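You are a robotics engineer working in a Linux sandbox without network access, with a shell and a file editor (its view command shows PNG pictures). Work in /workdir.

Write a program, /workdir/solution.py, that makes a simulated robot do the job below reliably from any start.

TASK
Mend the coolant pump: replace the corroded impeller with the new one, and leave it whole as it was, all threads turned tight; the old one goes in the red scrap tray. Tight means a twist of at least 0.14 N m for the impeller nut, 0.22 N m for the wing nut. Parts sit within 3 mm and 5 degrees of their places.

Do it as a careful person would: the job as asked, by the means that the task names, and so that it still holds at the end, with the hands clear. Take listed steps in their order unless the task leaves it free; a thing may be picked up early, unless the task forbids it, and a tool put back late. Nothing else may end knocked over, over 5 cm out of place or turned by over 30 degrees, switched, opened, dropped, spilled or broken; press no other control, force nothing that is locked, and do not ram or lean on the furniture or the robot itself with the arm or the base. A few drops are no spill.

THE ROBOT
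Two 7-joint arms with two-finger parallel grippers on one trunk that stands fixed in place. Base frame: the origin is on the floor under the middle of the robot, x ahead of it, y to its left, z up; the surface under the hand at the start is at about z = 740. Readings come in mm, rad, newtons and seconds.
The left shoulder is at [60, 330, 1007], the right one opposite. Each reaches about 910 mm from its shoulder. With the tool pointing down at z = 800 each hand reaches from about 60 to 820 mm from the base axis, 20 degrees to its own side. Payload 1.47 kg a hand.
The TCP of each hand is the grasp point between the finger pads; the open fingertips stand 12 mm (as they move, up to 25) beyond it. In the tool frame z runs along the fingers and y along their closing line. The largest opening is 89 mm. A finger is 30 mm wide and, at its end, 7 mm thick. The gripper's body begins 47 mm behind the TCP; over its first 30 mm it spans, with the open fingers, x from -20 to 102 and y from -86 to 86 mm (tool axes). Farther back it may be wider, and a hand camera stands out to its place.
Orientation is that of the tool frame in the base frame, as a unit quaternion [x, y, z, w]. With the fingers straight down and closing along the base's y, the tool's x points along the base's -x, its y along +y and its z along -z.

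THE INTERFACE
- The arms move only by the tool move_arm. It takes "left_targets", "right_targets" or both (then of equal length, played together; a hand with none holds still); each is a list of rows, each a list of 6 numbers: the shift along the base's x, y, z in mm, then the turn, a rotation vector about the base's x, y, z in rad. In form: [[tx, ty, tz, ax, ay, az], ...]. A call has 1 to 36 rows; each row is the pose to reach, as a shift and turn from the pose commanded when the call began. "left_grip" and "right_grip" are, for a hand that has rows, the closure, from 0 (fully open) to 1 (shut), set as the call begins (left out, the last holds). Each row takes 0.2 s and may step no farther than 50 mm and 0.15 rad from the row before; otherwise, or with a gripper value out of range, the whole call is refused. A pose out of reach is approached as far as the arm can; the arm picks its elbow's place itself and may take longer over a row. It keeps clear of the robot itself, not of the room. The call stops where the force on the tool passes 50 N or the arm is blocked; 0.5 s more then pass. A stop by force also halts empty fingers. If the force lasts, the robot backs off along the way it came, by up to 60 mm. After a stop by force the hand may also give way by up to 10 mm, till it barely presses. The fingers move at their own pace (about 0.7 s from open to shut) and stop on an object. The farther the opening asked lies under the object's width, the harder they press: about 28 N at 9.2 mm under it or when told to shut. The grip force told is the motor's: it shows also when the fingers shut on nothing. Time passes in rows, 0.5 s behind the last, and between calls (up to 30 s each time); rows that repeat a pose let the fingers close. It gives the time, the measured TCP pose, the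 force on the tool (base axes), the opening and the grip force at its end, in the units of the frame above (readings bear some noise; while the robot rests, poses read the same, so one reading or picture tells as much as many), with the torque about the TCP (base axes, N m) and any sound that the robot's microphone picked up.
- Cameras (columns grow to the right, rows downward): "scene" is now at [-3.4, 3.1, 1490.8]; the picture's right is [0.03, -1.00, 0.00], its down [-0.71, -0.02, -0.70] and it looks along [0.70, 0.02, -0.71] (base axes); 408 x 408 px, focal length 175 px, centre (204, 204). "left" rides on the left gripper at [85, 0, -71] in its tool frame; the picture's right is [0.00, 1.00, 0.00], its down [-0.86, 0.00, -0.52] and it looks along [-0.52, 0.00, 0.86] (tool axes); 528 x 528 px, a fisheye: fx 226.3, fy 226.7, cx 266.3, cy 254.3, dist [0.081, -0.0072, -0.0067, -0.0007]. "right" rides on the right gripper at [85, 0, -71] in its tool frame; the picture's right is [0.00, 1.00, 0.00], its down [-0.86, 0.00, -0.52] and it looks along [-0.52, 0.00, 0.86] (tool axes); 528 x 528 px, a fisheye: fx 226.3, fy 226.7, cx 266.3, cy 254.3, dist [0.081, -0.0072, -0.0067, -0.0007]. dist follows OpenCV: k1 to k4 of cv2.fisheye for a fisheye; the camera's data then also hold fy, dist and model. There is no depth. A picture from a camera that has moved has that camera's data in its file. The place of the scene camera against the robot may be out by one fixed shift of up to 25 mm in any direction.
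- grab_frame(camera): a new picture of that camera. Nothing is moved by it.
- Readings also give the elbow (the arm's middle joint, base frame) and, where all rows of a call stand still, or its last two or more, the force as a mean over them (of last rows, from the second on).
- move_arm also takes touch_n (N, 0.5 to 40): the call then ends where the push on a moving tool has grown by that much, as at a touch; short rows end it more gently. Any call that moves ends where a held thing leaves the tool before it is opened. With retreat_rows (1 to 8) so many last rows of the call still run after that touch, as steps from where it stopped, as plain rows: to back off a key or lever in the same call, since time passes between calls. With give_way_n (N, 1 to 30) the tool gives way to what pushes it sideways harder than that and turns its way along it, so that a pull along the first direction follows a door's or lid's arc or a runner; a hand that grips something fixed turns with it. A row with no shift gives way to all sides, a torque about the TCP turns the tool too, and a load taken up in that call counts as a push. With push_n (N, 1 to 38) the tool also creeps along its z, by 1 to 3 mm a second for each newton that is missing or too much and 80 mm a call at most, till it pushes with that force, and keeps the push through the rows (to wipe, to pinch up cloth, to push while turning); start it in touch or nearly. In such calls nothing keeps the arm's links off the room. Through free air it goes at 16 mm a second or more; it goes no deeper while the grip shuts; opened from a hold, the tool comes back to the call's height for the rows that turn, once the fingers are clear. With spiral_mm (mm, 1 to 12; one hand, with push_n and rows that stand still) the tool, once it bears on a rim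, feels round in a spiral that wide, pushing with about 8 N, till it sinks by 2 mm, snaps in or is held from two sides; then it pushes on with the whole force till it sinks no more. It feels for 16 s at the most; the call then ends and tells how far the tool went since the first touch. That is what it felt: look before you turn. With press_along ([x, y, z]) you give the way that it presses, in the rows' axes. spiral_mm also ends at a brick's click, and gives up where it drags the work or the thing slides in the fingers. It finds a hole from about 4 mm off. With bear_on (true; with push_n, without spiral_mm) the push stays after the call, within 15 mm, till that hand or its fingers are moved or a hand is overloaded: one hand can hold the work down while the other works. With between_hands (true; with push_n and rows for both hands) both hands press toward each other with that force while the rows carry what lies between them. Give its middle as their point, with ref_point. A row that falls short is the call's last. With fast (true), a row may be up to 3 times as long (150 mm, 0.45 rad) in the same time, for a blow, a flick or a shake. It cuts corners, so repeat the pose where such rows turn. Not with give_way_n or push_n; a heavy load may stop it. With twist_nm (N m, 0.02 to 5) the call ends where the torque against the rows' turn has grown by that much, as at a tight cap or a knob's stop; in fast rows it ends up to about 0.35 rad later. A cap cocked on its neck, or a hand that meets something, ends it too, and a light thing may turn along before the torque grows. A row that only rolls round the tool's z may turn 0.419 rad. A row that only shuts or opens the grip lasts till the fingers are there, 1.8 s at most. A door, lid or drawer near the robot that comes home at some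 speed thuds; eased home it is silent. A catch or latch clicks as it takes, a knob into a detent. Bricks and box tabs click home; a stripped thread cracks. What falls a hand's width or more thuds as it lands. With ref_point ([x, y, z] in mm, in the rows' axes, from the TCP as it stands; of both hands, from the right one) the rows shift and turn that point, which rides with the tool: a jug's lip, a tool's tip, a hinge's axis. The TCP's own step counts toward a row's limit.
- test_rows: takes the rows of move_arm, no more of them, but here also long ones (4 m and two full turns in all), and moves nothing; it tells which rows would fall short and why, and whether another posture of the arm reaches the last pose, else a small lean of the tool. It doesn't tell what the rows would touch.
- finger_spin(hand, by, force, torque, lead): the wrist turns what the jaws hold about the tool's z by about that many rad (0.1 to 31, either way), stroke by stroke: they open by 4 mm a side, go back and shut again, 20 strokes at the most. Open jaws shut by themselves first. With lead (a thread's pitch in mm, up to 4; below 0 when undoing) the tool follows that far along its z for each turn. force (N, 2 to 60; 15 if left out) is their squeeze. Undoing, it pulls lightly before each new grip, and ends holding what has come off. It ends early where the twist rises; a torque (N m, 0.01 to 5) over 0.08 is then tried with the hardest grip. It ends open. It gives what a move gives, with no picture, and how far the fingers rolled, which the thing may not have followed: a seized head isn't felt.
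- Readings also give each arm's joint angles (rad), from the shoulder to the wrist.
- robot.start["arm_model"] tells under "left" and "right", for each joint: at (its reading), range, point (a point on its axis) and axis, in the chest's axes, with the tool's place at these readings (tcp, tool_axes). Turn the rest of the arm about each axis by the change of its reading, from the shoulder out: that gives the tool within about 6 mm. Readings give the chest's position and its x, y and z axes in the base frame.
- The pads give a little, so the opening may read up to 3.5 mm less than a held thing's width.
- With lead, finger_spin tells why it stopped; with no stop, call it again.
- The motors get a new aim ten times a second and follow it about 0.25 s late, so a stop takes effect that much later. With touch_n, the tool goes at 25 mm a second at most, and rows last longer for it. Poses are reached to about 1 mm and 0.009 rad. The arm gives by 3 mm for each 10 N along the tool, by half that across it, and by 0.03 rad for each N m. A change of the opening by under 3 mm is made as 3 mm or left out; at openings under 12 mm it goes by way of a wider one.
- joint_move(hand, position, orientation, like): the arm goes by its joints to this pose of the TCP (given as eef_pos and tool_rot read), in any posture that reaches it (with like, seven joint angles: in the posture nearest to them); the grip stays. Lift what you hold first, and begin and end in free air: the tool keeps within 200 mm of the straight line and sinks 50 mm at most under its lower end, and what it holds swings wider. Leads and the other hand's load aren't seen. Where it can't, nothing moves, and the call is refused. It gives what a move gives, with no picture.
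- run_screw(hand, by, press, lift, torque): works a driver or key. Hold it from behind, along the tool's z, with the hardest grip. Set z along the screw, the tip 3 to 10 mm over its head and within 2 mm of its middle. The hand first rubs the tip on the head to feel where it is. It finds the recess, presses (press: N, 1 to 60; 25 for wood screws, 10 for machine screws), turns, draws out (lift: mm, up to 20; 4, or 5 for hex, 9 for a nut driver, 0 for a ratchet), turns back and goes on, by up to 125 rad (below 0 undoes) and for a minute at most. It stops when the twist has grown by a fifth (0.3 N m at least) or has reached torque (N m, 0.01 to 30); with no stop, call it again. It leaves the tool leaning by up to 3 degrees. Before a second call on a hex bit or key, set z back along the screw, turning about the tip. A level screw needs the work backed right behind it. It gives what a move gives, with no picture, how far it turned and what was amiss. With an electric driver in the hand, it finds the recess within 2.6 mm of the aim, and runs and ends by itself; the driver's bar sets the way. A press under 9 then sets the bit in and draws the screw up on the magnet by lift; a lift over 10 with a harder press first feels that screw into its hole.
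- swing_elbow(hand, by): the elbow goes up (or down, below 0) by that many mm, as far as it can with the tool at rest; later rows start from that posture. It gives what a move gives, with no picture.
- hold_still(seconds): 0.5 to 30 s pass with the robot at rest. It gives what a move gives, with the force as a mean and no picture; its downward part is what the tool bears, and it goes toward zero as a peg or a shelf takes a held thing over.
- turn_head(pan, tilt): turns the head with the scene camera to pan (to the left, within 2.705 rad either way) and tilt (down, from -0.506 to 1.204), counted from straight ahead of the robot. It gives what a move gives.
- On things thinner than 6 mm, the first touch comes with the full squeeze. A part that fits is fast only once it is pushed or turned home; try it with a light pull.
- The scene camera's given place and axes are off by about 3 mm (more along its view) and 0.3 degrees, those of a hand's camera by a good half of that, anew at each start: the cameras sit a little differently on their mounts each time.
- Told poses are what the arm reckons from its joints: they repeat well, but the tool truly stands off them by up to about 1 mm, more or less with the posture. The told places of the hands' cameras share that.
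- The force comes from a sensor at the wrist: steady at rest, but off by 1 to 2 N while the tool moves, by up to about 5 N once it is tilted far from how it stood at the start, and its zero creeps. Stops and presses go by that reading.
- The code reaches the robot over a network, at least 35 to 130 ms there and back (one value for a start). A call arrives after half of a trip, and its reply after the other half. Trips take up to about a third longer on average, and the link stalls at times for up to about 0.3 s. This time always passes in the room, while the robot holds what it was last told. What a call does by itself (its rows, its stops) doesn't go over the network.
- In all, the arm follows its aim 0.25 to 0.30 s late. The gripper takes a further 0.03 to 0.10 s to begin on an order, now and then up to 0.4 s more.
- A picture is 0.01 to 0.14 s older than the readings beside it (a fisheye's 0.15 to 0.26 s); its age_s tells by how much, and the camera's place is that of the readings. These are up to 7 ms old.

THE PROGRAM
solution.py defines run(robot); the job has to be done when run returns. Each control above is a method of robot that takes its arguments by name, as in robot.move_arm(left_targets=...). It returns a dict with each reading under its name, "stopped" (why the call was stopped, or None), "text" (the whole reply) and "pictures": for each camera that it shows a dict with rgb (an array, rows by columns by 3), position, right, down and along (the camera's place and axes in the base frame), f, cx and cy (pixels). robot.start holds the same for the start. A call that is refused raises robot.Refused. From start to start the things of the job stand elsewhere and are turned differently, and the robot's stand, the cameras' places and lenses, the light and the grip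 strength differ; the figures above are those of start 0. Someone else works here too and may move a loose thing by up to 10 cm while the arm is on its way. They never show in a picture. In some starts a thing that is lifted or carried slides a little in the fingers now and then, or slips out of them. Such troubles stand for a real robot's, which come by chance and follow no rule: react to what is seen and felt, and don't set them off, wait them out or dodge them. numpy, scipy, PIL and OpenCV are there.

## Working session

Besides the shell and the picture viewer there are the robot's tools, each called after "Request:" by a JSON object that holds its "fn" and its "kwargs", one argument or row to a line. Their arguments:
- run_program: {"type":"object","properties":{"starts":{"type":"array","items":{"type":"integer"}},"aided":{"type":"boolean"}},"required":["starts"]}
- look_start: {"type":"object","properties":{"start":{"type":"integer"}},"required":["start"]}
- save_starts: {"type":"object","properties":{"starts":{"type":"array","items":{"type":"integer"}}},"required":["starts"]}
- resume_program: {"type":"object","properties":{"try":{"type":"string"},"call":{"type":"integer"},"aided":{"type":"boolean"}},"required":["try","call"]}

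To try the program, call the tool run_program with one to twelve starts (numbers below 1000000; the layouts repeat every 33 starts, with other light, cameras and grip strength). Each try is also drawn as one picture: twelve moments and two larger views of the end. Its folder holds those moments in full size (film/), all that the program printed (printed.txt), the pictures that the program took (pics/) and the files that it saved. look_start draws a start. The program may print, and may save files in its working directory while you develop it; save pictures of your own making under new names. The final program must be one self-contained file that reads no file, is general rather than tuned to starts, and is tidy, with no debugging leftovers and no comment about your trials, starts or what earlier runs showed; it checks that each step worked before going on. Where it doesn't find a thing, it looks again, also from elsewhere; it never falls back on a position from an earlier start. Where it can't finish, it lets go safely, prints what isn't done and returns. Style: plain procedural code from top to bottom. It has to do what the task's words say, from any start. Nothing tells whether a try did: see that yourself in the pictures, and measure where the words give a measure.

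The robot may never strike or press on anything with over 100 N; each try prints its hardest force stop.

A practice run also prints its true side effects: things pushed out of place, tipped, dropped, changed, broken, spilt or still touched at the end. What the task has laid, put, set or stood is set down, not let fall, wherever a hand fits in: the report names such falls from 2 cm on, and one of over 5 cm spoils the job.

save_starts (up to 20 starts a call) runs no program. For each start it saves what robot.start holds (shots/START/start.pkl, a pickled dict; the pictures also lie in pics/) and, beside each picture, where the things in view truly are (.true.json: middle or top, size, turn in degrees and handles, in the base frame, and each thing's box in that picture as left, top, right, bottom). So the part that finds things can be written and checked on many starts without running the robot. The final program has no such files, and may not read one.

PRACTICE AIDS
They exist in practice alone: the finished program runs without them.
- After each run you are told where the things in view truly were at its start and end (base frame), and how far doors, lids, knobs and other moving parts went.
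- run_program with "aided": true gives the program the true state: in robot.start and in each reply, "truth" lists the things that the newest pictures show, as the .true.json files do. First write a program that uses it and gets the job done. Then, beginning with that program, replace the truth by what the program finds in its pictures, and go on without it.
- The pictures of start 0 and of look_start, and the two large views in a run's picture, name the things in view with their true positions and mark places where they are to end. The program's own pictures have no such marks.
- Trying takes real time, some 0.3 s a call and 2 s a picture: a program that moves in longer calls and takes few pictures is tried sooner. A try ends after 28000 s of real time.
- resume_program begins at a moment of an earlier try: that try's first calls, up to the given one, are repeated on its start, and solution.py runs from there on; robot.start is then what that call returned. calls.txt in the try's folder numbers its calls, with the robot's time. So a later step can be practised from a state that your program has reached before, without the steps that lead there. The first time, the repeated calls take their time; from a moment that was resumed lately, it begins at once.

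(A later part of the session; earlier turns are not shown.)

```bash
cd /workdir; cat runs/008*/printed.txt | cut -c1-150
```

```text
go t 1.8 pos [349.4, 330.2, 1050.3] rv [-0.004  0.     0.   ] F [0.1, -0.1, 0.1] M [0.01, 0.02, -0.01] gap 88.9 0.0 j7 -2.85 stop 
target [ 571. -168.  863.]
go t 4.3 pos [570.6, -168.4, 862.7] rv [-0.002  0.006  0.   ] F [-0.8, -1.3, -0.2] M [-0.08, -0.08, -0.01] gap 88.9 0.0 j7 -2.388 stop 
hold t 5.4 pos [570.6, -168.0, 862.8] rv [-0.002  0.     0.   ] F [-0.7, -1.1, -0.8] M [-0.18, -0.09, -0.02] gap 88.4 0.0 j7 -2.384 stop 
go t 6.3 pos [570.6, -168.0, 862.8] rv [-0.002  0.     0.   ] F [-0.8, -1.2, -0.8] M [-0.18, -0.1, -0.02] gap 88.4 0.2 j7 -2.384 stop 
   corr [0.4 0.  0.2]
go t 7.2 pos [571.1, -168.1, 863.2] rv [-0.002  0.002  0.002] F [-1.5, -1.1, -0.8] M [-0.16, -0.09, 0.02] gap 88.4 0.1 j7 -2.388 stop 
   corr [-0.1  0.1 -0.2]
go t 8.0 pos [571.2, -168.2, 863.2] rv [-0.002  0.002  0.002] F [-1.5, -1.1, -0.7] M [-0.15, -0.08, 0.02] gap 88.4 0.0 j7 -2.388 stop 
go t 9.1 pos [572.1, -165.6, 857.5] rv [ 0.012 -0.006  0.004] F [-2.1, 0.2, 6.5] M [0.3, -0.06, 0.06] gap 90.0 2.4 j7 -2.382 stop 
target [ 521. -125.  933.]
go t 11.1 pos [521.6, -125.9, 934.2] rv [0. 0. 0.] F [-1.0, 0.2, -0.1] M [-0.04, -0.15, 0.0] gap 88.9 0.0 j7 -2.363 stop 
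hold t 12.3 pos [521.5, -125.8, 934.1] rv [0. 0. 0.] F [-0.9, 0.1, -0.2] M [-0.02, -0.13, -0.01] gap 88.9 0.1 j7 -2.363 stop 
go t 13.9 pos [520.5, -124.8, 932.8] rv [0. 0. 0.] F [-0.2, 0.7, 0.0] M [-0.11, -0.04, 0.0] gap 88.9 0.0 j7 -2.358 stop 
   corr [ 0.5 -0.2  0.2]
go t 14.8 pos [521.5, -124.9, 932.8] rv [0. 0. 0.] F [-0.4, 0.5, 0.0] M [-0.06, -0.05, 0.0] gap 88.9 0.0 j7 -2.36 stop 
   corr [-0.5 -0.1  0.2]
go t 15.6 pos [520.8, -124.4, 933.9] rv [0.    0.    0.002] F [-0.2, 0.2, -0.2] M [-0.03, -0.04, 0.0] gap 88.9 0.1 j7 -2.36 stop 
go t 16.7 pos [521.0, -124.6, 923.5] rv [0. 0. 0.] F [-0.7, 0.5, -0.1] M [-0.07, -0.11, 0.0] gap 88.9 0.0 j7 -2.347 stop 
target [ 569. -132.  903.]
go t 17.8 pos [569.0, -131.9, 902.5] rv [0.    0.004 0.002] F [-0.5, 0.7, 0.1] M [-0.09, -0.06, 0.01] gap 88.9 0.1 j7 -2.365 stop 
hold t 18.9 pos [568.8, -132.2, 902.6] rv [0. 0. 0.] F [-0.6, 0.5, -0.2] M [-0.07, -0.09, -0.01] gap 88.9 0.1 j7 -2.363 stop 
go t 19.8 pos [568.8, -132.2, 902.6] rv [0. 0. 0.] F [-0.6, 0.3, -0.3] M [-0.05, -0.09, -0.01] gap 88.9 0.1 j7 -2.363 stop 
   corr [0.2 0.2 0.4]
go t 20.7 pos [568.9, -132.0, 903.8] rv [0. 0. 0.] F [-0.3, 0.2, 0.2] M [-0.02, -0.04, 0.0] gap 88.9 0.0 j7 -2.363 stop 
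   corr [ 0.1  0.  -0.8]
go t 21.5 pos [569.0, -132.2, 902.5] rv [0. 0. 0.] F [-0.7, 0.3, -0.1] M [-0.04, -0.11, -0.01] gap 88.9 0.1 j7 -2.363 stop 
go t 22.6 pos [569.2, -131.1, 893.0] rv [0.    0.    0.002] F [-0.8, 0.1, -0.1] M [-0.01, -0.11, 0.0] gap 88.9 0.0 j7 -2.351 stop 
target [ 595. -125.  860.]
go t 23.6 pos [595.3, -124.6, 860.2] rv [0.    0.002 0.   ] F [-0.5, 0.7, 0.2] M [-0.1, -0.06, 0.0] gap 88.9 0.0 j7 -2.334 stop 
hold t 24.8 pos [594.9, -124.6, 859.8] rv [0.    0.    0.002] F [-0.6, 0.2, -0.3] M [-0.02, -0.1, 0.0] gap 88.9 0.1 j7 -2.332 stop 
go t 25.6 pos [595.0, -124.6, 859.8] rv [0. 0. 0.] F [-0.6, 0.3, -0.3] M [-0.04, -0.08, 0.0] gap 88.9 0.0 j7 -2.332 stop 
   corr [ 0.  -0.4  0.2]
go t 26.5 pos [594.8, -125.5, 860.8] rv [0.    0.    0.002] F [-0.7, 0.3, -0.1] M [-0.05, -0.09, 0.0] gap 88.9 0.0 j7 -2.334 stop 
   corr [ 0.2  0.5 -0.8]
go t 27.4 pos [594.9, -124.5, 859.4] rv [0. 0. 0.] F [-0.4, 0.5, 0.1] M [-0.08, -0.06, 0.0] gap 88.9 0.1 j7 -2.332 stop 
go t 28.4 pos [595.6, -125.4, 856.7] rv [-0.018  0.    -0.006] F [-4.4, -3.0, 12.9] M [-0.72, 0.18, -0.15] gap 89.2 0.8 j7 -2.328 stop 
target [ 589. -187.  918.]
go t 29.5 pos [591.2, -126.2, 860.2] rv [-0.004  0.     0.002] F [-0.3, 1.2, -0.2] M [-0.01, -0.08, -0.02] gap 88.9 0.1 j7 -2.335 stop stopped in row 
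     ['stops so far: 1, the hardest at 50 N']
hold t 30.6 pos [591.2, -126.2, 860.2] rv [-0.004  0.     0.004] F [-0.1, 1.6, -0.2] M [-0.02, -0.08, -0.03] gap 88.9 0.4 j7 -2.337 stop 
     ['stops so far: 1, the hardest at 50 N']
go t 31.5 pos [591.2, -126.2, 860.2] rv [-0.004  0.     0.004] F [-0.2, 1.7, -0.3] M [-0.01, -0.08, -0.02] gap 88.9 0.2 j7 -2.337 stop 
     ['stops so far: 1, the hardest at 50 N']
   corr [ -2.2 -60.8  57.8]
go t 32.9 pos [588.9, -188.0, 918.0] rv [-0.004  0.     0.004] F [-0.6, 0.2, -0.1] M [-0.04, -0.08, -0.01] gap 88.9 0.0 j7 -2.485 stop 
     ['stops so far: 1, the hardest at 50 N']
   corr [0.1 1.  0. ]
go t 33.8 pos [589.1, -186.4, 918.1] rv [-0.004  0.     0.004] F [-0.5, 0.2, 0.0] M [-0.03, -0.07, 0.0] gap 88.9 0.1 j7 -2.482 stop 
     ['stops so far: 1, the hardest at 50 N']
go t 34.8 pos [589.1, -186.4, 907.7] rv [-0.004  0.     0.004] F [-0.9, 0.4, -0.2] M [-0.06, -0.14, 0.0] gap 88.9 0.0 j7 -2.473 stop 
     ['stops so far: 1, the hardest at 50 N']
target [ 534. -121.  903.]
go t 36.1 pos [534.0, -122.1, 903.0] rv [-0.004 -0.002  0.004] F [-0.6, 0.5, -0.2] M [-0.08, -0.09, 0.01] gap 88.9 0.1 j7 -2.328 stop 
     ['stops so far: 1, the hardest at 50 N']
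hold t 37.2 pos [533.7, -121.6, 903.1] rv [-0.004  0.     0.004] F [-0.7, 0.4, -0.1] M [-0.05, -0.1, 0.0] gap 88.9 0.0 j7 -2.33 stop 
     ['stops so far: 1, the hardest at 50 N']
go t 38.1 pos [533.7, -121.6, 903.1] rv [-0.004  0.     0.004] F [-0.6, 0.3, 0.0] M [-0.04, -0.09, 0.0] gap 88.9 0.0 j7 -2.33 stop 
     ['stops so far: 1, the hardest at 50 N']
   corr [ 0.3  0.6 -0.1]
go t 38.9 pos [534.0, -120.5, 903.2] rv [-0.004  0.     0.004] F [-0.9, 0.5, -0.1] M [-0.07, -0.15, -0.01] gap 88.9 0.1 j7 -2.328 stop 
     ['stops so far: 1, the hardest at 50 N']
   corr [ 0.  -0.5 -0.2]
go t 39.8 pos [533.8, -121.6, 902.1] rv [-0.004  0.     0.004] F [-0.6, 0.3, 0.0] M [-0.04, -0.08, 0.0] gap 88.9 0.0 j7 -2.328 stop 
     ['stops so far: 1, the hardest at 50 N']
go t 40.9 pos [534.5, -121.7, 892.2] rv [-0.004  0.002  0.004] F [-0.2, 0.1, 0.2] M [-0.01, -0.03, 0.01] gap 88.9 0.1 j7 -2.318 stop 
     ['stops so far: 1, the hardest at 50 N']
go t 41.7 pos [559.4, -149.8, 900.7] rv [0.    0.    0.006] F [-0.6, 0.1, 0.0] M [0.0, -0.1, -0.01] gap 88.9 0.1 j7 -2.386 stop 
     ['stops so far: 1, the hardest at 50 N']
Traceback (most recent call last):
  File "solution.py", line 93, in run
    r = roll(h, -np.pi, astep=1.2, fast=True)
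  File "solution.py", line 69, in roll
    r = S['robot'].move_arm(**a, **kw)
Refused: row 1 steps farther than a row can; nothing moved
go t 1.6 pos [350.1, 330.5, 1049.7] rv [-0.002  0.     0.002] F [0.3, 0.0, 0.2] M [0.0, 0.06, -0.01] gap 88.8 0.1 j7 -2.871 stop 
target [ 571. -168.  863.]
go t 3.7 pos [571.6, -167.9, 863.5] rv [0.    0.002 0.002] F [-0.1, 0.5, 0.3] M [-0.05, -0.03, 0.0] gap 88.8 0.0 j7 -3.018 stop 
hold t 4.8 pos [571.1, -168.2, 863.4] rv [0.    0.    0.002] F [-0.3, 0.2, 0.0] M [-0.03, -0.05, 0.0] gap 88.8 0.1 j7 -3.018 stop 
go t 5.6 pos [571.1, -168.2, 863.4] rv [0.    0.    0.002] F [-0.4, 0.2, 0.0] M [-0.03, -0.07, 0.0] gap 88.8 0.0 j7 -3.018 stop 
   corr [-0.1  0.2 -0.4]
go t 6.4 pos [571.1, -168.2, 863.4] rv [0.    0.    0.002] F [-0.4, 0.3, 0.0] M [-0.04, -0.06, 0.01] gap 88.8 0.1 j7 -3.018 stop 
   corr [-0.1  0.2 -0.4]
go t 7.2 pos [570.9, -168.0, 862.2] rv [0.    0.    0.002] F [-0.6, 0.1, 0.1] M [-0.01, -0.09, 0.0] gap 88.8 0.1 j7 -3.018 stop 
go t 8.2 pos [570.6, -168.2, 852.3] rv [-0.002  0.002  0.002] F [0.1, 0.1, 0.1] M [-0.01, 0.02, 0.0] gap 88.8 0.1 j7 -3.025 stop 
target [ 521. -125.  933.]
go t 9.3 pos [521.0, -125.1, 933.1] rv [ 0.    -0.002  0.002] F [-0.3, 0.3, -0.3] M [-0.03, -0.04, -0.01] gap 88.8 0.0 j7 -2.808 stop 
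hold t 10.4 pos [521.1, -125.4, 933.1] rv [0.    0.    0.002] F [-0.3, 0.0, 0.2] M [0.0, -0.04, 0.0] gap 88.8 0.1 j7 -2.81 stop 
go t 11.2 pos [521.1, -125.4, 933.1] rv [0.    0.    0.002] F [0.3, 0.1, 0.2] M [-0.01, 0.03, -0.01] gap 88.8 0.1 j7 -2.81 stop 
   corr [-0.1  0.4 -0.1]
go t 12.0 pos [521.2, -124.4, 933.2] rv [0.    0.    0.002] F [-0.3, 0.1, 0.1] M [-0.02, -0.05, -0.01] gap 88.8 0.1 j7 -2.808 stop 
   corr [-0.2 -0.6 -0.2]
go t 12.8 pos [521.2, -125.5, 933.0] rv [0.    0.    0.002] F [-0.1, 0.2, 0.2] M [-0.04, -0.02, -0.01] gap 88.8 0.0 j7 -2.81 stop 
go t 13.7 pos [520.3, -125.3, 922.5] rv [-0.002  0.     0.002] F [-0.1, 0.0, 0.1] M [0.0, -0.02, 0.0] gap 88.8 0.1 j7 -2.815 stop 
target [ 569. -132.  903.]
go t 14.7 pos [569.3, -132.4, 902.7] rv [0.    0.002 0.002] F [0.0, 0.3, -0.2] M [-0.06, 0.0, 0.0] gap 88.8 0.0 j7 -2.93 stop 
hold t 15.8 pos [568.8, -132.6, 902.8] rv [0.    0.    0.002] F [-0.2, 0.0, -0.1] M [0.01, -0.04, 0.0] gap 88.8 0.0 j7 -2.929 stop 
go t 16.6 pos [568.9, -132.6, 902.7] rv [0.    0.    0.002] F [-0.1, -0.1, 0.1] M [0.01, -0.02, -0.01] gap 88.8 0.0 j7 -2.929 stop 
   corr [0.1 0.6 0.3]
go t 17.4 pos [568.9, -131.4, 903.7] rv [0.    0.    0.002] F [-0.3, -0.1, -0.2] M [0.01, -0.05, 0.0] gap 88.8 0.1 j7 -2.925 stop 
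   corr [ 0.1 -0.6 -0.7]
go t 18.2 pos [568.9, -132.5, 902.6] rv [0.    0.    0.002] F [-0.3, 0.3, 0.0] M [-0.03, -0.05, 0.0] gap 88.8 0.0 j7 -2.927 stop 
go t 19.1 pos [568.7, -132.5, 892.6] rv [0. 0. 0.] F [-0.1, 0.4, 0.1] M [-0.06, -0.01, -0.02] gap 88.8 0.1 j7 -2.946 stop 
target [ 595. -125.  860.]
go t 20.1 pos [595.7, -124.5, 860.2] rv [0.    0.    0.002] F [0.2, 0.0, 0.2] M [0.0, 0.01, 0.0] gap 88.8 0.1 j7 -2.983 stop 
hold t 21.2 pos [595.0, -124.8, 859.7] rv [0.    0.    0.002] F [-0.2, 0.2, -0.2] M [-0.03, -0.04, -0.02] gap 88.8 0.0 j7 -2.983 stop 
go t 22.0 pos [595.0, -124.8, 859.7] rv [0.    0.    0.002] F [-0.1, 0.3, 0.0] M [-0.05, -0.02, 0.0] gap 88.8 0.0 j7 -2.983 stop 
   corr [ 0.  -0.2  0.3]
go t 22.8 pos [594.9, -125.8, 860.7] rv [0.    0.    0.002] F [-0.3, 0.3, -0.2] M [-0.05, -0.04, 0.0] gap 88.8 0.0 j7 -2.985 stop 
   corr [ 0.1  0.8 -0.7]
go t 23.6 pos [594.9, -124.7, 859.6] rv [0.    0.    0.002] F [-0.1, 0.2, -0.2] M [-0.02, -0.01, -0.01] gap 88.8 0.1 j7 -2.983 stop 
go t 24.5 pos [594.9, -124.4, 849.6] rv [0.    0.002 0.002] F [0.3, 0.3, 0.1] M [-0.05, 0.04, 0.01] gap 88.8 0.1 j7 -2.986 stop 
target [ 589. -187.  918.]
go t 25.9 pos [588.9, -187.4, 918.2] rv [0.    0.    0.002] F [0.1, 0.0, -0.2] M [-0.01, 0.02, -0.01] gap 88.8 0.0 j7 -3.046 stop 
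hold t 26.9 pos [589.0, -187.2, 917.8] rv [0.    0.    0.002] F [-0.2, 0.4, -0.1] M [-0.06, -0.02, 0.0] gap 88.8 0.1 j7 -3.046 stop 
go t 27.7 pos [589.0, -187.2, 917.9] rv [0.    0.    0.002] F [-0.2, 0.2, 0.3] M [-0.02, -0.02, -0.01] gap 88.8 0.0 j7 -3.046 stop 
   corr [0.  0.2 0.1]
go t 28.5 pos [589.0, -187.2, 917.9] rv [0.    0.    0.002] F [-0.2, 0.2, 0.1] M [-0.03, -0.02, 0.0] gap 88.8 0.1 j7 -3.046 stop 
   corr [0.  0.2 0.1]
go t 29.3 pos [589.0, -187.2, 917.9] rv [0.    0.    0.002] F [-0.1, 0.0, 0.0] M [-0.01, -0.02, 0.0] gap 88.8 0.0 j7 -3.046 stop 
go t 30.3 pos [588.6, -186.6, 908.0] rv [0.    0.002 0.002] F [-0.1, 0.2, 0.3] M [-0.04, -0.03, -0.01] gap 88.8 0.0 j7 -3.049 stop 
target [ 534. -121.  903.]
go t 31.5 pos [533.6, -121.3, 903.1] rv [-0.002 -0.002  0.   ] F [-0.1, 0.0, -0.1] M [0.0, 0.0, 0.0] gap 88.8 0.1 j7 -2.848 stop 
hold t 32.5 pos [533.9, -121.4, 903.1] rv [0.    0.    0.002] F [0.1, 0.4, -0.1] M [-0.05, 0.02, -0.01] gap 88.8 0.1 j7 -2.852 stop 
go t 33.3 pos [533.8, -121.4, 903.1] rv [0.    0.    0.002] F [-0.1, 0.2, -0.1] M [-0.02, 0.0, -0.01] gap 88.8 0.1 j7 -2.852 stop 
   corr [ 0.2  0.4 -0.1]
go t 34.1 pos [533.9, -120.4, 903.1] rv [0.    0.    0.002] F [0.0, 0.4, 0.0] M [-0.06, 0.0, -0.01] gap 88.8 0.1 j7 -2.85 stop 
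   corr [ 0.1 -0.6 -0.1]
go t 34.9 pos [533.8, -121.5, 903.1] rv [0.    0.    0.002] F [-0.2, 0.2, -0.2] M [-0.02, -0.03, -0.01] gap 88.8 0.1 j7 -2.852 stop 
go t 35.9 pos [533.6, -121.6, 892.7] rv [-0.002  0.002  0.002] F [-0.2, 0.3, -0.2] M [-0.04, -0.03, 0.0] gap 88.8 0.0 j7 -2.859 stop 
go t 37.5 pos [558.9, -148.0, 899.9] rv [0.    0.    0.002] F [0.0, -0.1, 0.0] M [0.01, 0.0, 0.0] gap 88.8 0.0 j7 -2.936 stop 
Traceback (most recent call last):
  File "solution.py", line 93, in run
    r = roll(h, -np.pi, astep=1.2, fast=True)
  File "solution.py", line 69, in roll
    r = S['robot'].move_arm(**a, **kw)
Refused: row 1 steps farther than a row can; nothing moved
```

```bash
cd /workdir; cat > dev/base.py <<'EOF'
import numpy as np, cv2, pickle, time
from scipy.spatial.transform import Rotation as Rot

DOWN = Rot.from_quat([0, 1, 0, 0])
S = {'verbose': True}
PI = np.pi

def init(robot):
    S['robot'] = robot
    S['last'] = robot.start
    for h in ('left', 'right'):
        sync(robot.start, h)

def ori(yaw=0.0, pitch=0.0, roll=0.0):
    return Rot.from_euler('z', yaw) * Rot.from_euler('y', -pitch) * Rot.from_euler('x', roll) * DOWN

def yaw_of(R):
    m = R.as_matrix()
    return np.arctan2(-m[0, 1], m[1, 1])

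def show(r, h, tag=''):
    R = Rot.from_quat(r[h + '_tool_rot'])
    z = R.as_matrix()[:, 2]
    f = lambda v: ' '.join('%.1f' % x for x in v)
    print('%s t%.0f p(%s) yaw%.3f lean%.3f F(%s) M(%.2f %.2f %.2f) gap%.1f/%.0f j7%.2f %s' % (tag, r['clock'], f(r[h + '_eef_pos']), yaw_of(R), np.hypot(*z[:2]), f(r[h + '_ft_force']), *r[h + '_moment'], r[h + '_finger_gap'], r[h + '_finger_force'], r[h+'_joint angles'][6], (r['stopped'] or '')[:110]))
    extra = [l for l in r['text'].split('\n') if not l.startswith(('clock', 'left_', 'right_', 'chest', 'head', 'stop')) and 'joints allow' not in l]
    if extra: print('    ', extra)

def sync(r, h):
    S[h] = [np.array(r[h + '_eef_pos'], float), Rot.from_quat(r[h + '_tool_rot'])]

def pos(h): return np.array(S['last'][h + '_eef_pos'], float)

def play(h, rows, grip=None, tag=None, **kw):
    p0, R0 = S[h]
    rows = np.array(rows, float)
    a = {h + '_targets': rows.tolist()}
    if grip is not None: a[h + '_grip'] = grip
    r = S['robot'].move_arm(**a, **kw)
    S['last'] = r
    S[h] = [p0 + rows[-1, :3], Rot.from_rotvec(rows[-1, 3:]) * R0]
    if r['stopped']:
        d = rows[-1, :3]
        if np.linalg.norm(d) > 1e-6 and 'touch_n' in kw:
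            S[h][0] = p0 + d * np.dot(pos(h) - p0, d) / np.dot(d, d)
        else:
            S[h][0] = pos(h)
        if np.linalg.norm(rows[-1, 3:]) > 1e-6:
            S[h][1] = ori(yaw_of(Rot.from_quat(r[h + '_tool_rot'])))
    if 'push_n' in kw:
        S[h][0][2] = pos(h)[2]
    if 'spiral_mm' in kw:
        S[h][0] = pos(h)
    if tag or r['stopped'] or 'reach' in r['text']: show(r, h, tag or 'go')
    return r

def go(h, p=None, yaw=None, R=None, grip=None, step=40.0, astep=0.14, tail=0, tag=None, **kw):
    p0, R0 = S[h]
    p = p0 if p is None else np.array(p, float)
    if yaw is not None:
        cur = yaw_of(R0)
        mid = -2.4 if h == 'right' else 2.4
        cur = (cur - mid + PI) % (2 * PI) - PI + mid
        if abs(yaw - cur) > 0.3:
            roll(h, yaw - cur)
            p0, R0 = S[h]
        R = ori(yaw)
    R = R0 if R is None else R
    d = p - p0
    rv = (R * R0.inv()).as_rotvec()
    n = max(1, int(np.ceil(np.linalg.norm(d) / step)), int(np.ceil(np.linalg.norm(rv) / astep)))
    n = min(n, 36 - tail)
    rows = [list(d * k / n) + list(rv * k / n) for k in range(1, n + 1)]
    return play(h, rows + [rows[-1]] * tail, grip, tag, **kw)

def roll(h, ang, shift=(0, 0, 0), grip=None, astep=0.41, tail=0, wait=0, tag=None, **kw):
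    n = max(1, int(np.ceil(abs(ang) / astep)))
    shift = np.array(shift, float)
    rows = [list(shift * k / n) + [0, 0, ang * k / n] for k in range(1, n + 1)]
    return play(h, [[0.0] * 6] * wait + rows + [rows[-1]] * tail, grip, tag, **kw)

def snap(cam, name):
    r = S['robot'].grab_frame(camera=cam)
    pic = r['pictures'][cam]
    r = dict(r); r.update({k: v for k, v in S['last'].items() if k not in r})
    pickle.dump(r, open(f'{name}.pkl', 'wb'))
    cv2.imwrite(f'{name}.png', pic['rgb'][..., ::-1])
    return r

def truth(name, r=None):
    r = r or S['robot'].start
    return [t for t in r['truth'] if t['name'] == name]

def pt(r, name, near=None):
    for t in r.get('truth', []):
        if name in t['name'] and (near is None or np.hypot(*(np.array(t.get('centre', t.get('top')))[:2] - near[:2])) < 40):
            print('   T', t['name'], t.get('centre'), t.get('yaw'), t.get('tilt'), t.get('foot_top_z'))

def unscrew(h, xy, z, yaw0, opening, name):
    lo = -1.5 * PI if h == 'right' else 0.5 * PI
    go(h, [*xy, 890], yaw0, grip=opening)
    go(h, [*xy, z], step=20)
    xy = np.array(xy, float)
    ang = lo + PI - yaw0
    for k in range(30):
        go(h, grip=1.0)
        p0 = pos(h)
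        r = roll(h, ang, [0, 0, 1.25 * ang / 2 / PI + 2.5], tail=1, tag='undo%d' % k)
        z += 1.25 * ang / 2 / PI
        if r[h + '_ft_force'][2] > -2.5: break
        if ang > 3:
            c = (p0 + pos(h))[:2] / 2
            xy = 0.5 * xy + 0.5 * c
        roll(h, -PI, np.array([*xy, z]) - S[h][0], grip=opening, wait=1)
        ang = PI
    pt(r, name, xy)
    print('centre', xy, 'z', z)
    r = go(h, S[h][0] + [0, 0, 12], step=3, touch_n=5, tag='lift')
    go(h, [*xy, 895])
    return xy

def set_down(h, xy, z, opening, yaw=None):
    go(h, [*xy, 895], yaw)
    go(h, [*xy, z + 8])
    go(h, [*xy, z - 10], step=2, touch_n=2)
    go(h, grip=opening)
    go(h, [*xy, 800])
EOF
cat > dev/e6.py <<'EOF'
def run(robot):
    init(robot)
    go('left', [350, 330, 1050], R=ori())
    h = 'right'
    c = np.array(truth('pump cover')[0]['centre'])[:2]
    unscrew(h, c + [0, -60], 853, -PI, 0.45, 'wing'); snap(h, 'held_wing')
    set_down(h, [440, -240], 767, 0.45); snap(h, 'wing_on_table'); go(h, [440, -240, 895])
    unscrew(h, c + [0, 60], 853, -PI, 0.45, 'wing')
    set_down(h, [440, -150], 767, 0.45); go(h, [440, -150, 895])
    go(h, [*c, 900], 0.0); snap(h, 'cover_nonuts')
    go(h, [*c, 857], step=20)
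    go(h, grip=1.0, tag='covergrip'); snap(h, 'cover_grip')
    go(h, [*c, 890], step=3, touch_n=20, tag='coverlift'); snap(h, 'cover_held')
    go(h, [*c, 920])
    go(h, [440, -20, 920])
    set_down(h, [440, -20], 778, 0.3)
    go(h, [440, -20, 900]); snap(h, 'cover_table')
    go(h, [c[0], c[1], 900]); snap(h, 'open1')
    go(h, [c[0] + 70, c[1], 890]); snap(h, 'open2')
    unscrew(h, c, 858, -PI, 0.62, 'impeller nut'); snap(h, 'held_nut')
    set_down(h, [500, -290], 768, 0.5); snap(h, 'nut_table'); go(h, [500, -290, 895])
    go(h, [c[0] + 70, c[1], 880], 0.0); snap(h, 'open3')
    go(h, [c[0], c[1], 880]); r = snap(h, 'open4'); pt(r, '')
EOF
cat dev/base.py dev/e6.py > solution.py
```

```text
(no output)
```

Request:
{"fn": "run_program", "kwargs": {
  "starts": [2],
  "aided": true
}}

```text
start 2: the program ran to its end; ended at 336 s after 175 calls; force stops 0; side effects: none; picture: runs/009_start2/film.png
truly, at the start (base frame, mm): new impeller middle [632.0, -209.0, 753.0], turned -175.0 degrees; pump cover middle [585.0, -100.0, 837.0], turned -90.0 degrees; wing nut middle [585.0, -40.0, 836.0], turned -90.0 degrees; wing nut middle [585.0, -160.0, 836.0], turned -90.0 degrees; red scrap tray top [565.0, 54.0, 744.0], turned -50.0 degrees; scrap tray middle [565.0, 54.0, 752.0], turned -50.0 degrees
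truly, at the end (base frame, mm): new impeller middle [632.0, -209.0, 753.0], turned -175.0 degrees; pump cover middle [441.0, -19.0, 758.0], turned -90.0 degrees; impeller nut middle [500.0, -290.0, 747.0], turned 176.0 degrees; wing nut middle [439.0, -149.0, 750.0], turned 1.0 degrees; wing nut middle [440.0, -239.0, 750.0], turned 2.0 degrees; corroded impeller middle [585.0, -100.0, 817.0], turned -90.0 degrees; red scrap tray top [565.0, 54.0, 744.0], turned -50.0 degrees; scrap tray middle [565.0, 54.0, 752.0], turned -50.0 degrees; leaflet middle [932.0, -79.0, 873.0], turned -97.0 degrees
8 j7-2.58 
go t227 p(440.5 -18.8 777.5) yaw0.002 lean0.002 F(-0.3 0.1 -0.4) M(0.04 -0.08 -0.01) gap35.9/28 j7-2.22 stopped in row 6 (right hand): the force on the tool changed by as much as was asked; the commanded pose now l
undo0 t241 p(585.1 -100.0 858.9) yaw-1.571 lean0.003 F(1.5 1.8 -2.9) M(0.00 -0.08 0.02) gap20.0/28 j7-1.11 
undo1 t249 p(585.1 -98.5 859.7) yaw-1.568 lean0.004 F(4.2 1.7 -3.1) M(0.02 -0.18 0.02) gap20.0/28 j7-1.10 
undo2 t255 p(585.2 -99.8 859.4) yaw-1.571 lean0.004 F(2.9 1.3 -5.5) M(-0.05 -0.06 -0.02) gap20.0/28 j7-1.09 
undo3 t262 p(585.2 -99.4 860.4) yaw-1.569 lean0.002 F(0.2 0.5 -4.6) M(-0.03 -0.10 0.02) gap20.0/28 j7-1.10 
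undo4 t269 p(585.2 -99.4 861.0) yaw-1.568 lean0.003 F(1.3 0.6 -4.4) M(-0.01 0.00 0.01) gap20.0/28 j7-1.10 
undo5 t275 p(585.1 -100.1 861.2) yaw-1.568 lean0.004 F(0.6 -2.1 -3.4) M(-0.07 -0.02 0.00) gap20.0/28 j7-1.09 
undo6 t282 p(585.4 -99.6 861.8) yaw-1.568 lean0.002 F(1.9 0.8 -6.0) M(0.04 -0.09 -0.01) gap20.0/28 j7-1.09 
undo7 t289 p(585.0 -99.9 862.4) yaw-1.565 lean0.004 F(0.9 -2.4 -4.8) M(-0.01 -0.03 0.02) gap20.0/28 j7-1.09 
undo8 t296 p(585.3 -99.7 862.9) yaw-1.569 lean0.002 F(0.3 -2.4 -6.3) M(-0.08 -0.16 -0.01) gap20.0/28 j7-1.09 
undo9 t303 p(585.1 -99.9 863.6) yaw-1.569 lean0.004 F(0.3 -1.8 -6.3) M(-0.08 -0.14 0.03) gap20.0/28 j7-1.07 
undo10 t310 p(585.1 -100.2 863.8) yaw-1.571 lean0.006 F(1.5 -1.2 -5.8) M(-0.07 -0.08 0.01) gap20.0/28 j7-1.06 
undo11 t318 p(584.7 -98.7 866.5) yaw-1.571 lean0.004 F(-0.7 0.3 0.0) M(-0.05 -0.12 0.00) gap20.0/28 j7-1.05 
   T impeller nut [585.0, -100.0, 846.0] 176.0 0 [839.0, 853.0]
centre [585.15043945 -99.52504883] z 865.1875
lift t319 p(584.8 -99.0 879.6) yaw-1.572 lean0.004 F(-0.6 0.3 -0.4) M(-0.04 -0.09 0.00) gap20.0/28 j7-1.06 
go t326 p(500.3 -289.2 767.6) yaw-1.571 lean0.003 F(-0.9 0.6 0.5) M(-0.09 -0.14 0.01) gap20.0/28 j7-1.41 stopped in row 6 (right hand): the force on the tool changed by as much as was asked; the commanded pose now l
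   T new impeller [632.0, -209.0, 753.0] -175.0 0 [740.0, 765.0]
   T pump cover [441.0, -19.0, 758.0] -90.0 0 [740.0, 776.0]
   T impeller nut [500.0, -290.0, 747.0] 176.0 0 [740.0, 754.0]
   T wing nut [439.0, -149.0, 750.0] 1.0 0 [740.0, 760.0]
   T wing nut [440.0, -239.0, 750.0] 2.0 0 [740.0, 760.0]
   T corroded impeller [585.0, -100.0, 817.0] -90.0 0 [805.0, 830.0]
   T red scrap tray None -50.0 None None
   T scrap tray [565.0, 54.0, 752.0] -50.0 0 [740.0, 765.0]
   T leaflet [932.0, -79.0, 873.0] -97.0 0 [740.0, 1005.0]
```

```bash
cd /workdir; d=$(ls -d runs/* | tail -1); head -42 $d/printed.txt | cut -c1-130
```

```text
undo0 t12 p(585.2 -159.6 853.4) yaw-1.565 lean0.002 F(2.0 1.9 -4.7) M(0.00 -0.11 -0.03) gap35.6/28 j7-1.26 
undo1 t19 p(585.2 -159.3 854.6) yaw-1.565 lean0.004 F(0.3 0.6 -5.2) M(-0.03 -0.13 0.02) gap35.6/28 j7-1.24 
undo2 t26 p(585.4 -159.5 854.8) yaw-1.568 lean0.003 F(1.5 0.6 -5.7) M(-0.03 -0.12 0.03) gap35.6/28 j7-1.23 
undo3 t33 p(585.3 -159.3 855.8) yaw-1.568 lean0.004 F(0.0 0.8 -4.9) M(-0.06 -0.11 0.04) gap35.6/28 j7-1.22 
undo4 t40 p(585.3 -159.9 856.1) yaw-1.568 lean0.006 F(0.8 -1.9 -6.0) M(-0.05 -0.06 0.02) gap35.6/28 j7-1.22 
undo5 t47 p(585.2 -159.7 857.0) yaw-1.568 lean0.004 F(0.3 0.5 -5.6) M(-0.03 -0.13 -0.03) gap35.6/28 j7-1.21 
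undo6 t54 p(585.3 -160.0 857.3) yaw-1.568 lean0.002 F(0.1 -2.1 -4.7) M(-0.05 -0.11 -0.01) gap35.6/28 j7-1.21 
undo7 t61 p(585.3 -160.1 858.1) yaw-1.568 lean0.002 F(0.0 -1.8 -5.1) M(-0.10 -0.13 0.00) gap35.6/28 j7-1.21 
undo8 t68 p(585.2 -160.0 858.2) yaw-1.574 lean0.004 F(0.3 -1.6 -5.5) M(-0.04 -0.13 0.01) gap35.6/29 j7-1.21 
undo9 t75 p(585.1 -159.8 858.9) yaw-1.572 lean0.004 F(0.1 -1.2 -5.7) M(-0.08 -0.18 0.02) gap35.6/28 j7-1.20 
undo10 t82 p(585.3 -159.2 859.7) yaw-1.565 lean0.004 F(0.7 1.1 -6.1) M(-0.06 -0.17 0.02) gap35.6/28 j7-1.21 
undo11 t89 p(585.4 -160.0 860.3) yaw-1.568 lean0.004 F(0.0 -2.0 -3.9) M(-0.10 -0.10 -0.03) gap35.6/28 j7-1.21 
undo12 t96 p(585.7 -159.3 863.7) yaw-1.568 lean0.004 F(-0.6 0.4 -0.2) M(-0.06 -0.10 0.00) gap35.6/28 j7-1.20 
   T wing nut [585.0, -159.0, 846.0] 2.0 0 [836.0, 856.0]
centre [ 585.31437988 -159.44223633] z 860.8125
lift t98 p(585.6 -159.3 875.4) yaw-1.571 lean0.004 F(-0.6 0.4 -0.2) M(-0.07 -0.08 0.01) gap35.6/28 j7-1.20 
go t103 p(440.0 -239.2 767.0) yaw-1.571 lean0.003 F(-0.5 0.2 0.6) M(-0.05 -0.04 0.01) gap35.6/27 j7-1.29 stopped in row 6 (right h
undo0 t114 p(585.2 -39.9 853.5) yaw-1.565 lean0.004 F(0.4 0.9 -5.1) M(-0.05 -0.09 0.04) gap35.6/28 j7-0.80 
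undo1 t122 p(585.1 -39.1 854.1) yaw-1.562 lean0.002 F(1.8 3.3 -4.1) M(-0.07 -0.08 -0.02) gap35.6/28 j7-0.81 
undo2 t129 p(585.2 -39.6 854.4) yaw-1.571 lean0.004 F(0.3 1.2 -6.8) M(-0.03 -0.09 -0.03) gap35.6/28 j7-0.80 
undo3 t136 p(585.3 -39.9 855.0) yaw-1.569 lean0.004 F(0.2 1.2 -6.6) M(-0.05 -0.12 0.03) gap35.6/28 j7-0.81 
undo4 t143 p(585.1 -39.7 855.6) yaw-1.574 lean0.004 F(0.2 0.7 -6.9) M(0.03 -0.14 0.03) gap35.6/28 j7-0.81 
undo5 t150 p(585.1 -39.6 856.6) yaw-1.571 lean0.004 F(-0.4 1.1 -5.1) M(-0.05 -0.10 0.02) gap35.6/29 j7-0.81 
undo6 t157 p(585.4 -40.2 856.9) yaw-1.568 lean0.003 F(-0.4 -2.5 -6.5) M(0.02 -0.13 -0.03) gap35.6/28 j7-0.81 
undo7 t164 p(585.3 -40.0 857.8) yaw-1.568 lean0.004 F(-0.6 -2.6 -5.1) M(-0.07 -0.13 0.02) gap35.6/28 j7-0.83 
undo8 t171 p(585.2 -39.9 857.9) yaw-1.571 lean0.006 F(-0.4 -2.0 -6.1) M(-0.05 -0.07 0.03) gap35.6/28 j7-0.83 
undo9 t179 p(585.1 -39.6 858.5) yaw-1.571 lean0.004 F(0.6 0.9 -6.6) M(0.01 -0.09 -0.02) gap35.6/27 j7-0.84 
undo10 t186 p(585.2 -40.0 859.8) yaw-1.574 lean0.006 F(-0.8 -2.4 -4.9) M(-0.03 -0.08 0.02) gap35.6/28 j7-0.84 
undo11 t194 p(585.2 -39.7 860.0) yaw-1.568 lean0.004 F(-1.5 -2.1 -4.7) M(-0.01 -0.15 0.04) gap35.6/28 j7-0.85 
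undo12 t201 p(584.8 -39.0 862.9) yaw-1.568 lean0.000 F(-0.5 0.2 -0.4) M(-0.03 -0.07 0.01) gap35.6/28 j7-0.86 
   T wing nut [585.0, -39.0, 846.0] 1.0 0 [836.0, 856.0]
centre [585.16022949 -39.56032715] z 860.8125
lift t202 p(585.0 -39.0 875.2) yaw-1.571 lean0.003 F(-0.8 0.2 -0.4) M(-0.03 -0.12 0.00) gap35.6/28 j7-0.87 
go t208 p(439.9 -149.6 766.6) yaw-1.571 lean0.000 F(-0.8 0.0 0.5) M(-0.02 -0.11 0.01) gap35.6/28 j7-0.93 stopped in row 6 (right h
covergrip t217 p(584.8 -99.4 856.9) yaw0.002 lean0.002 F(-0.5 0.4 -0.2) M(-0.12 -0.10 0.02) gap35.9/28 j7-2.57 
coverlift t220 p(584.9 -99.5 889.9) yaw0.002 lean0.002 F(-0.6 0.5 -1.5) M(-0.07 -0.09 0.01) gap35.9/28 j7-2.58 
go t227 p(440.5 -18.8 777.5) yaw0.002 lean0.002 F(-0.3 0.1 -0.4) M(0.04 -0.08 -0.01) gap35.9/28 j7-2.22 stopped in row 6 (right ha
undo0 t241 p(585.1 -100.0 858.9) yaw-1.571 lean0.003 F(1.5 1.8 -2.9) M(0.00 -0.08 0.02) gap20.0/28 j7-1.11 
undo1 t249 p(585.1 -98.5 859.7) yaw-1.568 lean0.004 F(4.2 1.7 -3.1) M(0.02 -0.18 0.02) gap20.0/28 j7-1.10 
undo2 t255 p(585.2 -99.8 859.4) yaw-1.571 lean0.004 F(2.9 1.3 -5.5) M(-0.05 -0.06 -0.02) gap20.0/28 j7-1.09 
undo3 t262 p(585.2 -99.4 860.4) yaw-1.569 lean0.002 F(0.2 0.5 -4.6) M(-0.03 -0.10 0.02) gap20.0/28 j7-1.10 
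undo4 t269 p(585.2 -99.4 861.0) yaw-1.568 lean0.003 F(1.3 0.6 -4.4) M(-0.01 0.00 0.01) gap20.0/28 j7-1.10 
```

```bash
cd /workdir; cat > dev/mont.py <<'EOF'
import sys, cv2, numpy as np
# usage: mont.py dir cols scale crop(y0,y1,x0,x1) names...
d, cols, sc, crop = sys.argv[1], int(sys.argv[2]), float(sys.argv[3]), [int(x) for x in sys.argv[4].split(',')]
ims = []
for n in sys.argv[5:]:
    im = cv2.imread(f'{d}/{n}.png')[crop[0]:crop[1], crop[2]:crop[3]]
    im = cv2.resize(im, None, fx=sc, fy=sc, interpolation=cv2.INTER_CUBIC)
    cv2.putText(im, n, (4, 14), 0, 0.5, (0, 255, 0), 1)
    ims.append(im)
while len(ims) % cols: ims.append(np.zeros_like(ims[0]))
cv2.imwrite('/workdir/tmp/m.png', np.vstack([np.hstack(ims[i:i+cols]) for i in range(0, len(ims), cols)]))
EOF
python3 dev/mont.py runs/009_start2 4 1.6 100,400,115,415 held_wing wing_on_table cover_nonuts cover_grip cover_held cover_table open1 open2 held_nut nut_table open3 open4
```

```text
(no output)
```

View /workdir/tmp/m.png

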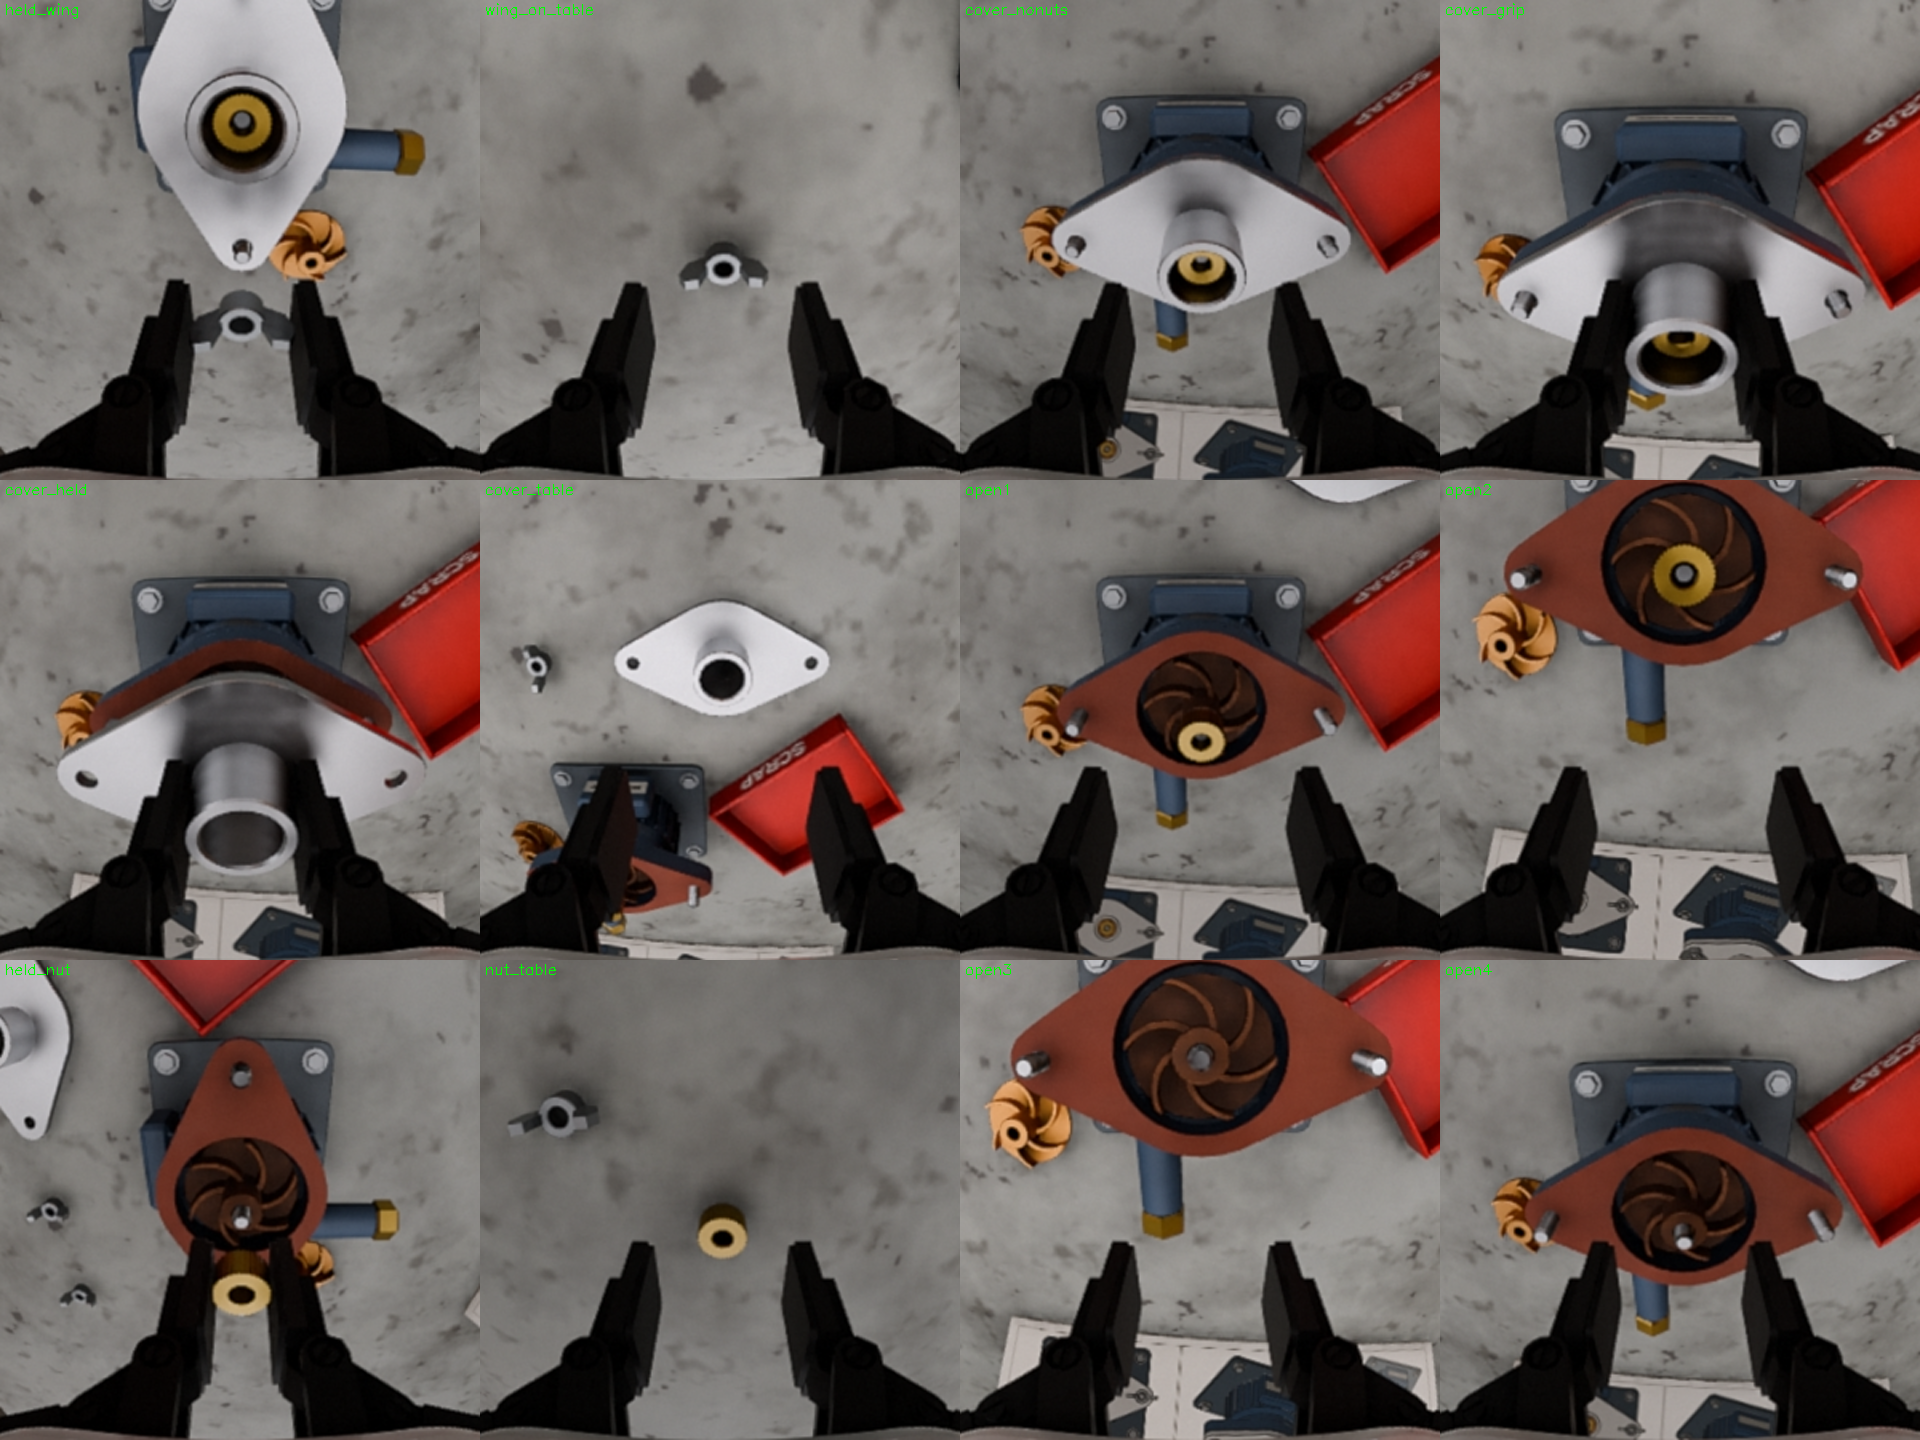

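```bash
cd /workdir; cat > dev/e7.py <<'EOF'
def run(robot):
    init(robot)
    h = 'right'
    S[h] = [np.array([585., -100, 880]), ori(0)]
    c = np.array([585.1, -99.7])
    go(h, [*c, 865], grip=0.62)
    go(h, [*c, 846], step=3, touch_n=3, tag='down')
    go(h, grip=1.0, tag='grip'); snap(h, 'old_grip')
    for k in range(4):
        r = go(h, S[h][0] + [0, 0, 2], step=1, tag='pull')
    r = go(h, [*c, 890], step=3, touch_n=30, tag='pull'); pt(r, 'corr')
    snap(h, 'old_held')
    go(h, [565, 54, 890])
    set_down(h, [565, 54], 785, 0.62); snap(h, 'old_tray')
    go(h, [565, 54, 890]); snap(h, 'old_tray2')
    go(h, [c[0] + 80, c[1], 880]); snap(h, 'empty1')
    go(h, [c[0], c[1], 880]); snap(h, 'empty2')
    go(h, [c[0] + 10, c[1], 850], R=ori(0, 0.6), grip=0); snap(h, 'empty3')
    go(h, [c[0], c[1], 890], R=ori(0))
    go(h, [632, -209, 890], grip=0.62)
    go(h, [632 + 80, -209, 800]); snap(h, 'new1')
    go(h, [632, -209, 810]); snap(h, 'new2')
    go(h, [632, -209, 781], step=3, touch_n=3, tag='down')
    go(h, grip=1.0, tag='grip'); snap(h, 'new_grip')
    go(h, [632, -209, 890]); snap(h, 'new_held')
    go(h, [*c, 890]); r = snap(h, 'new_over'); pt(r, 'new')
EOF
cat dev/base.py dev/e7.py > solution.py
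```

```text
(no output)
```

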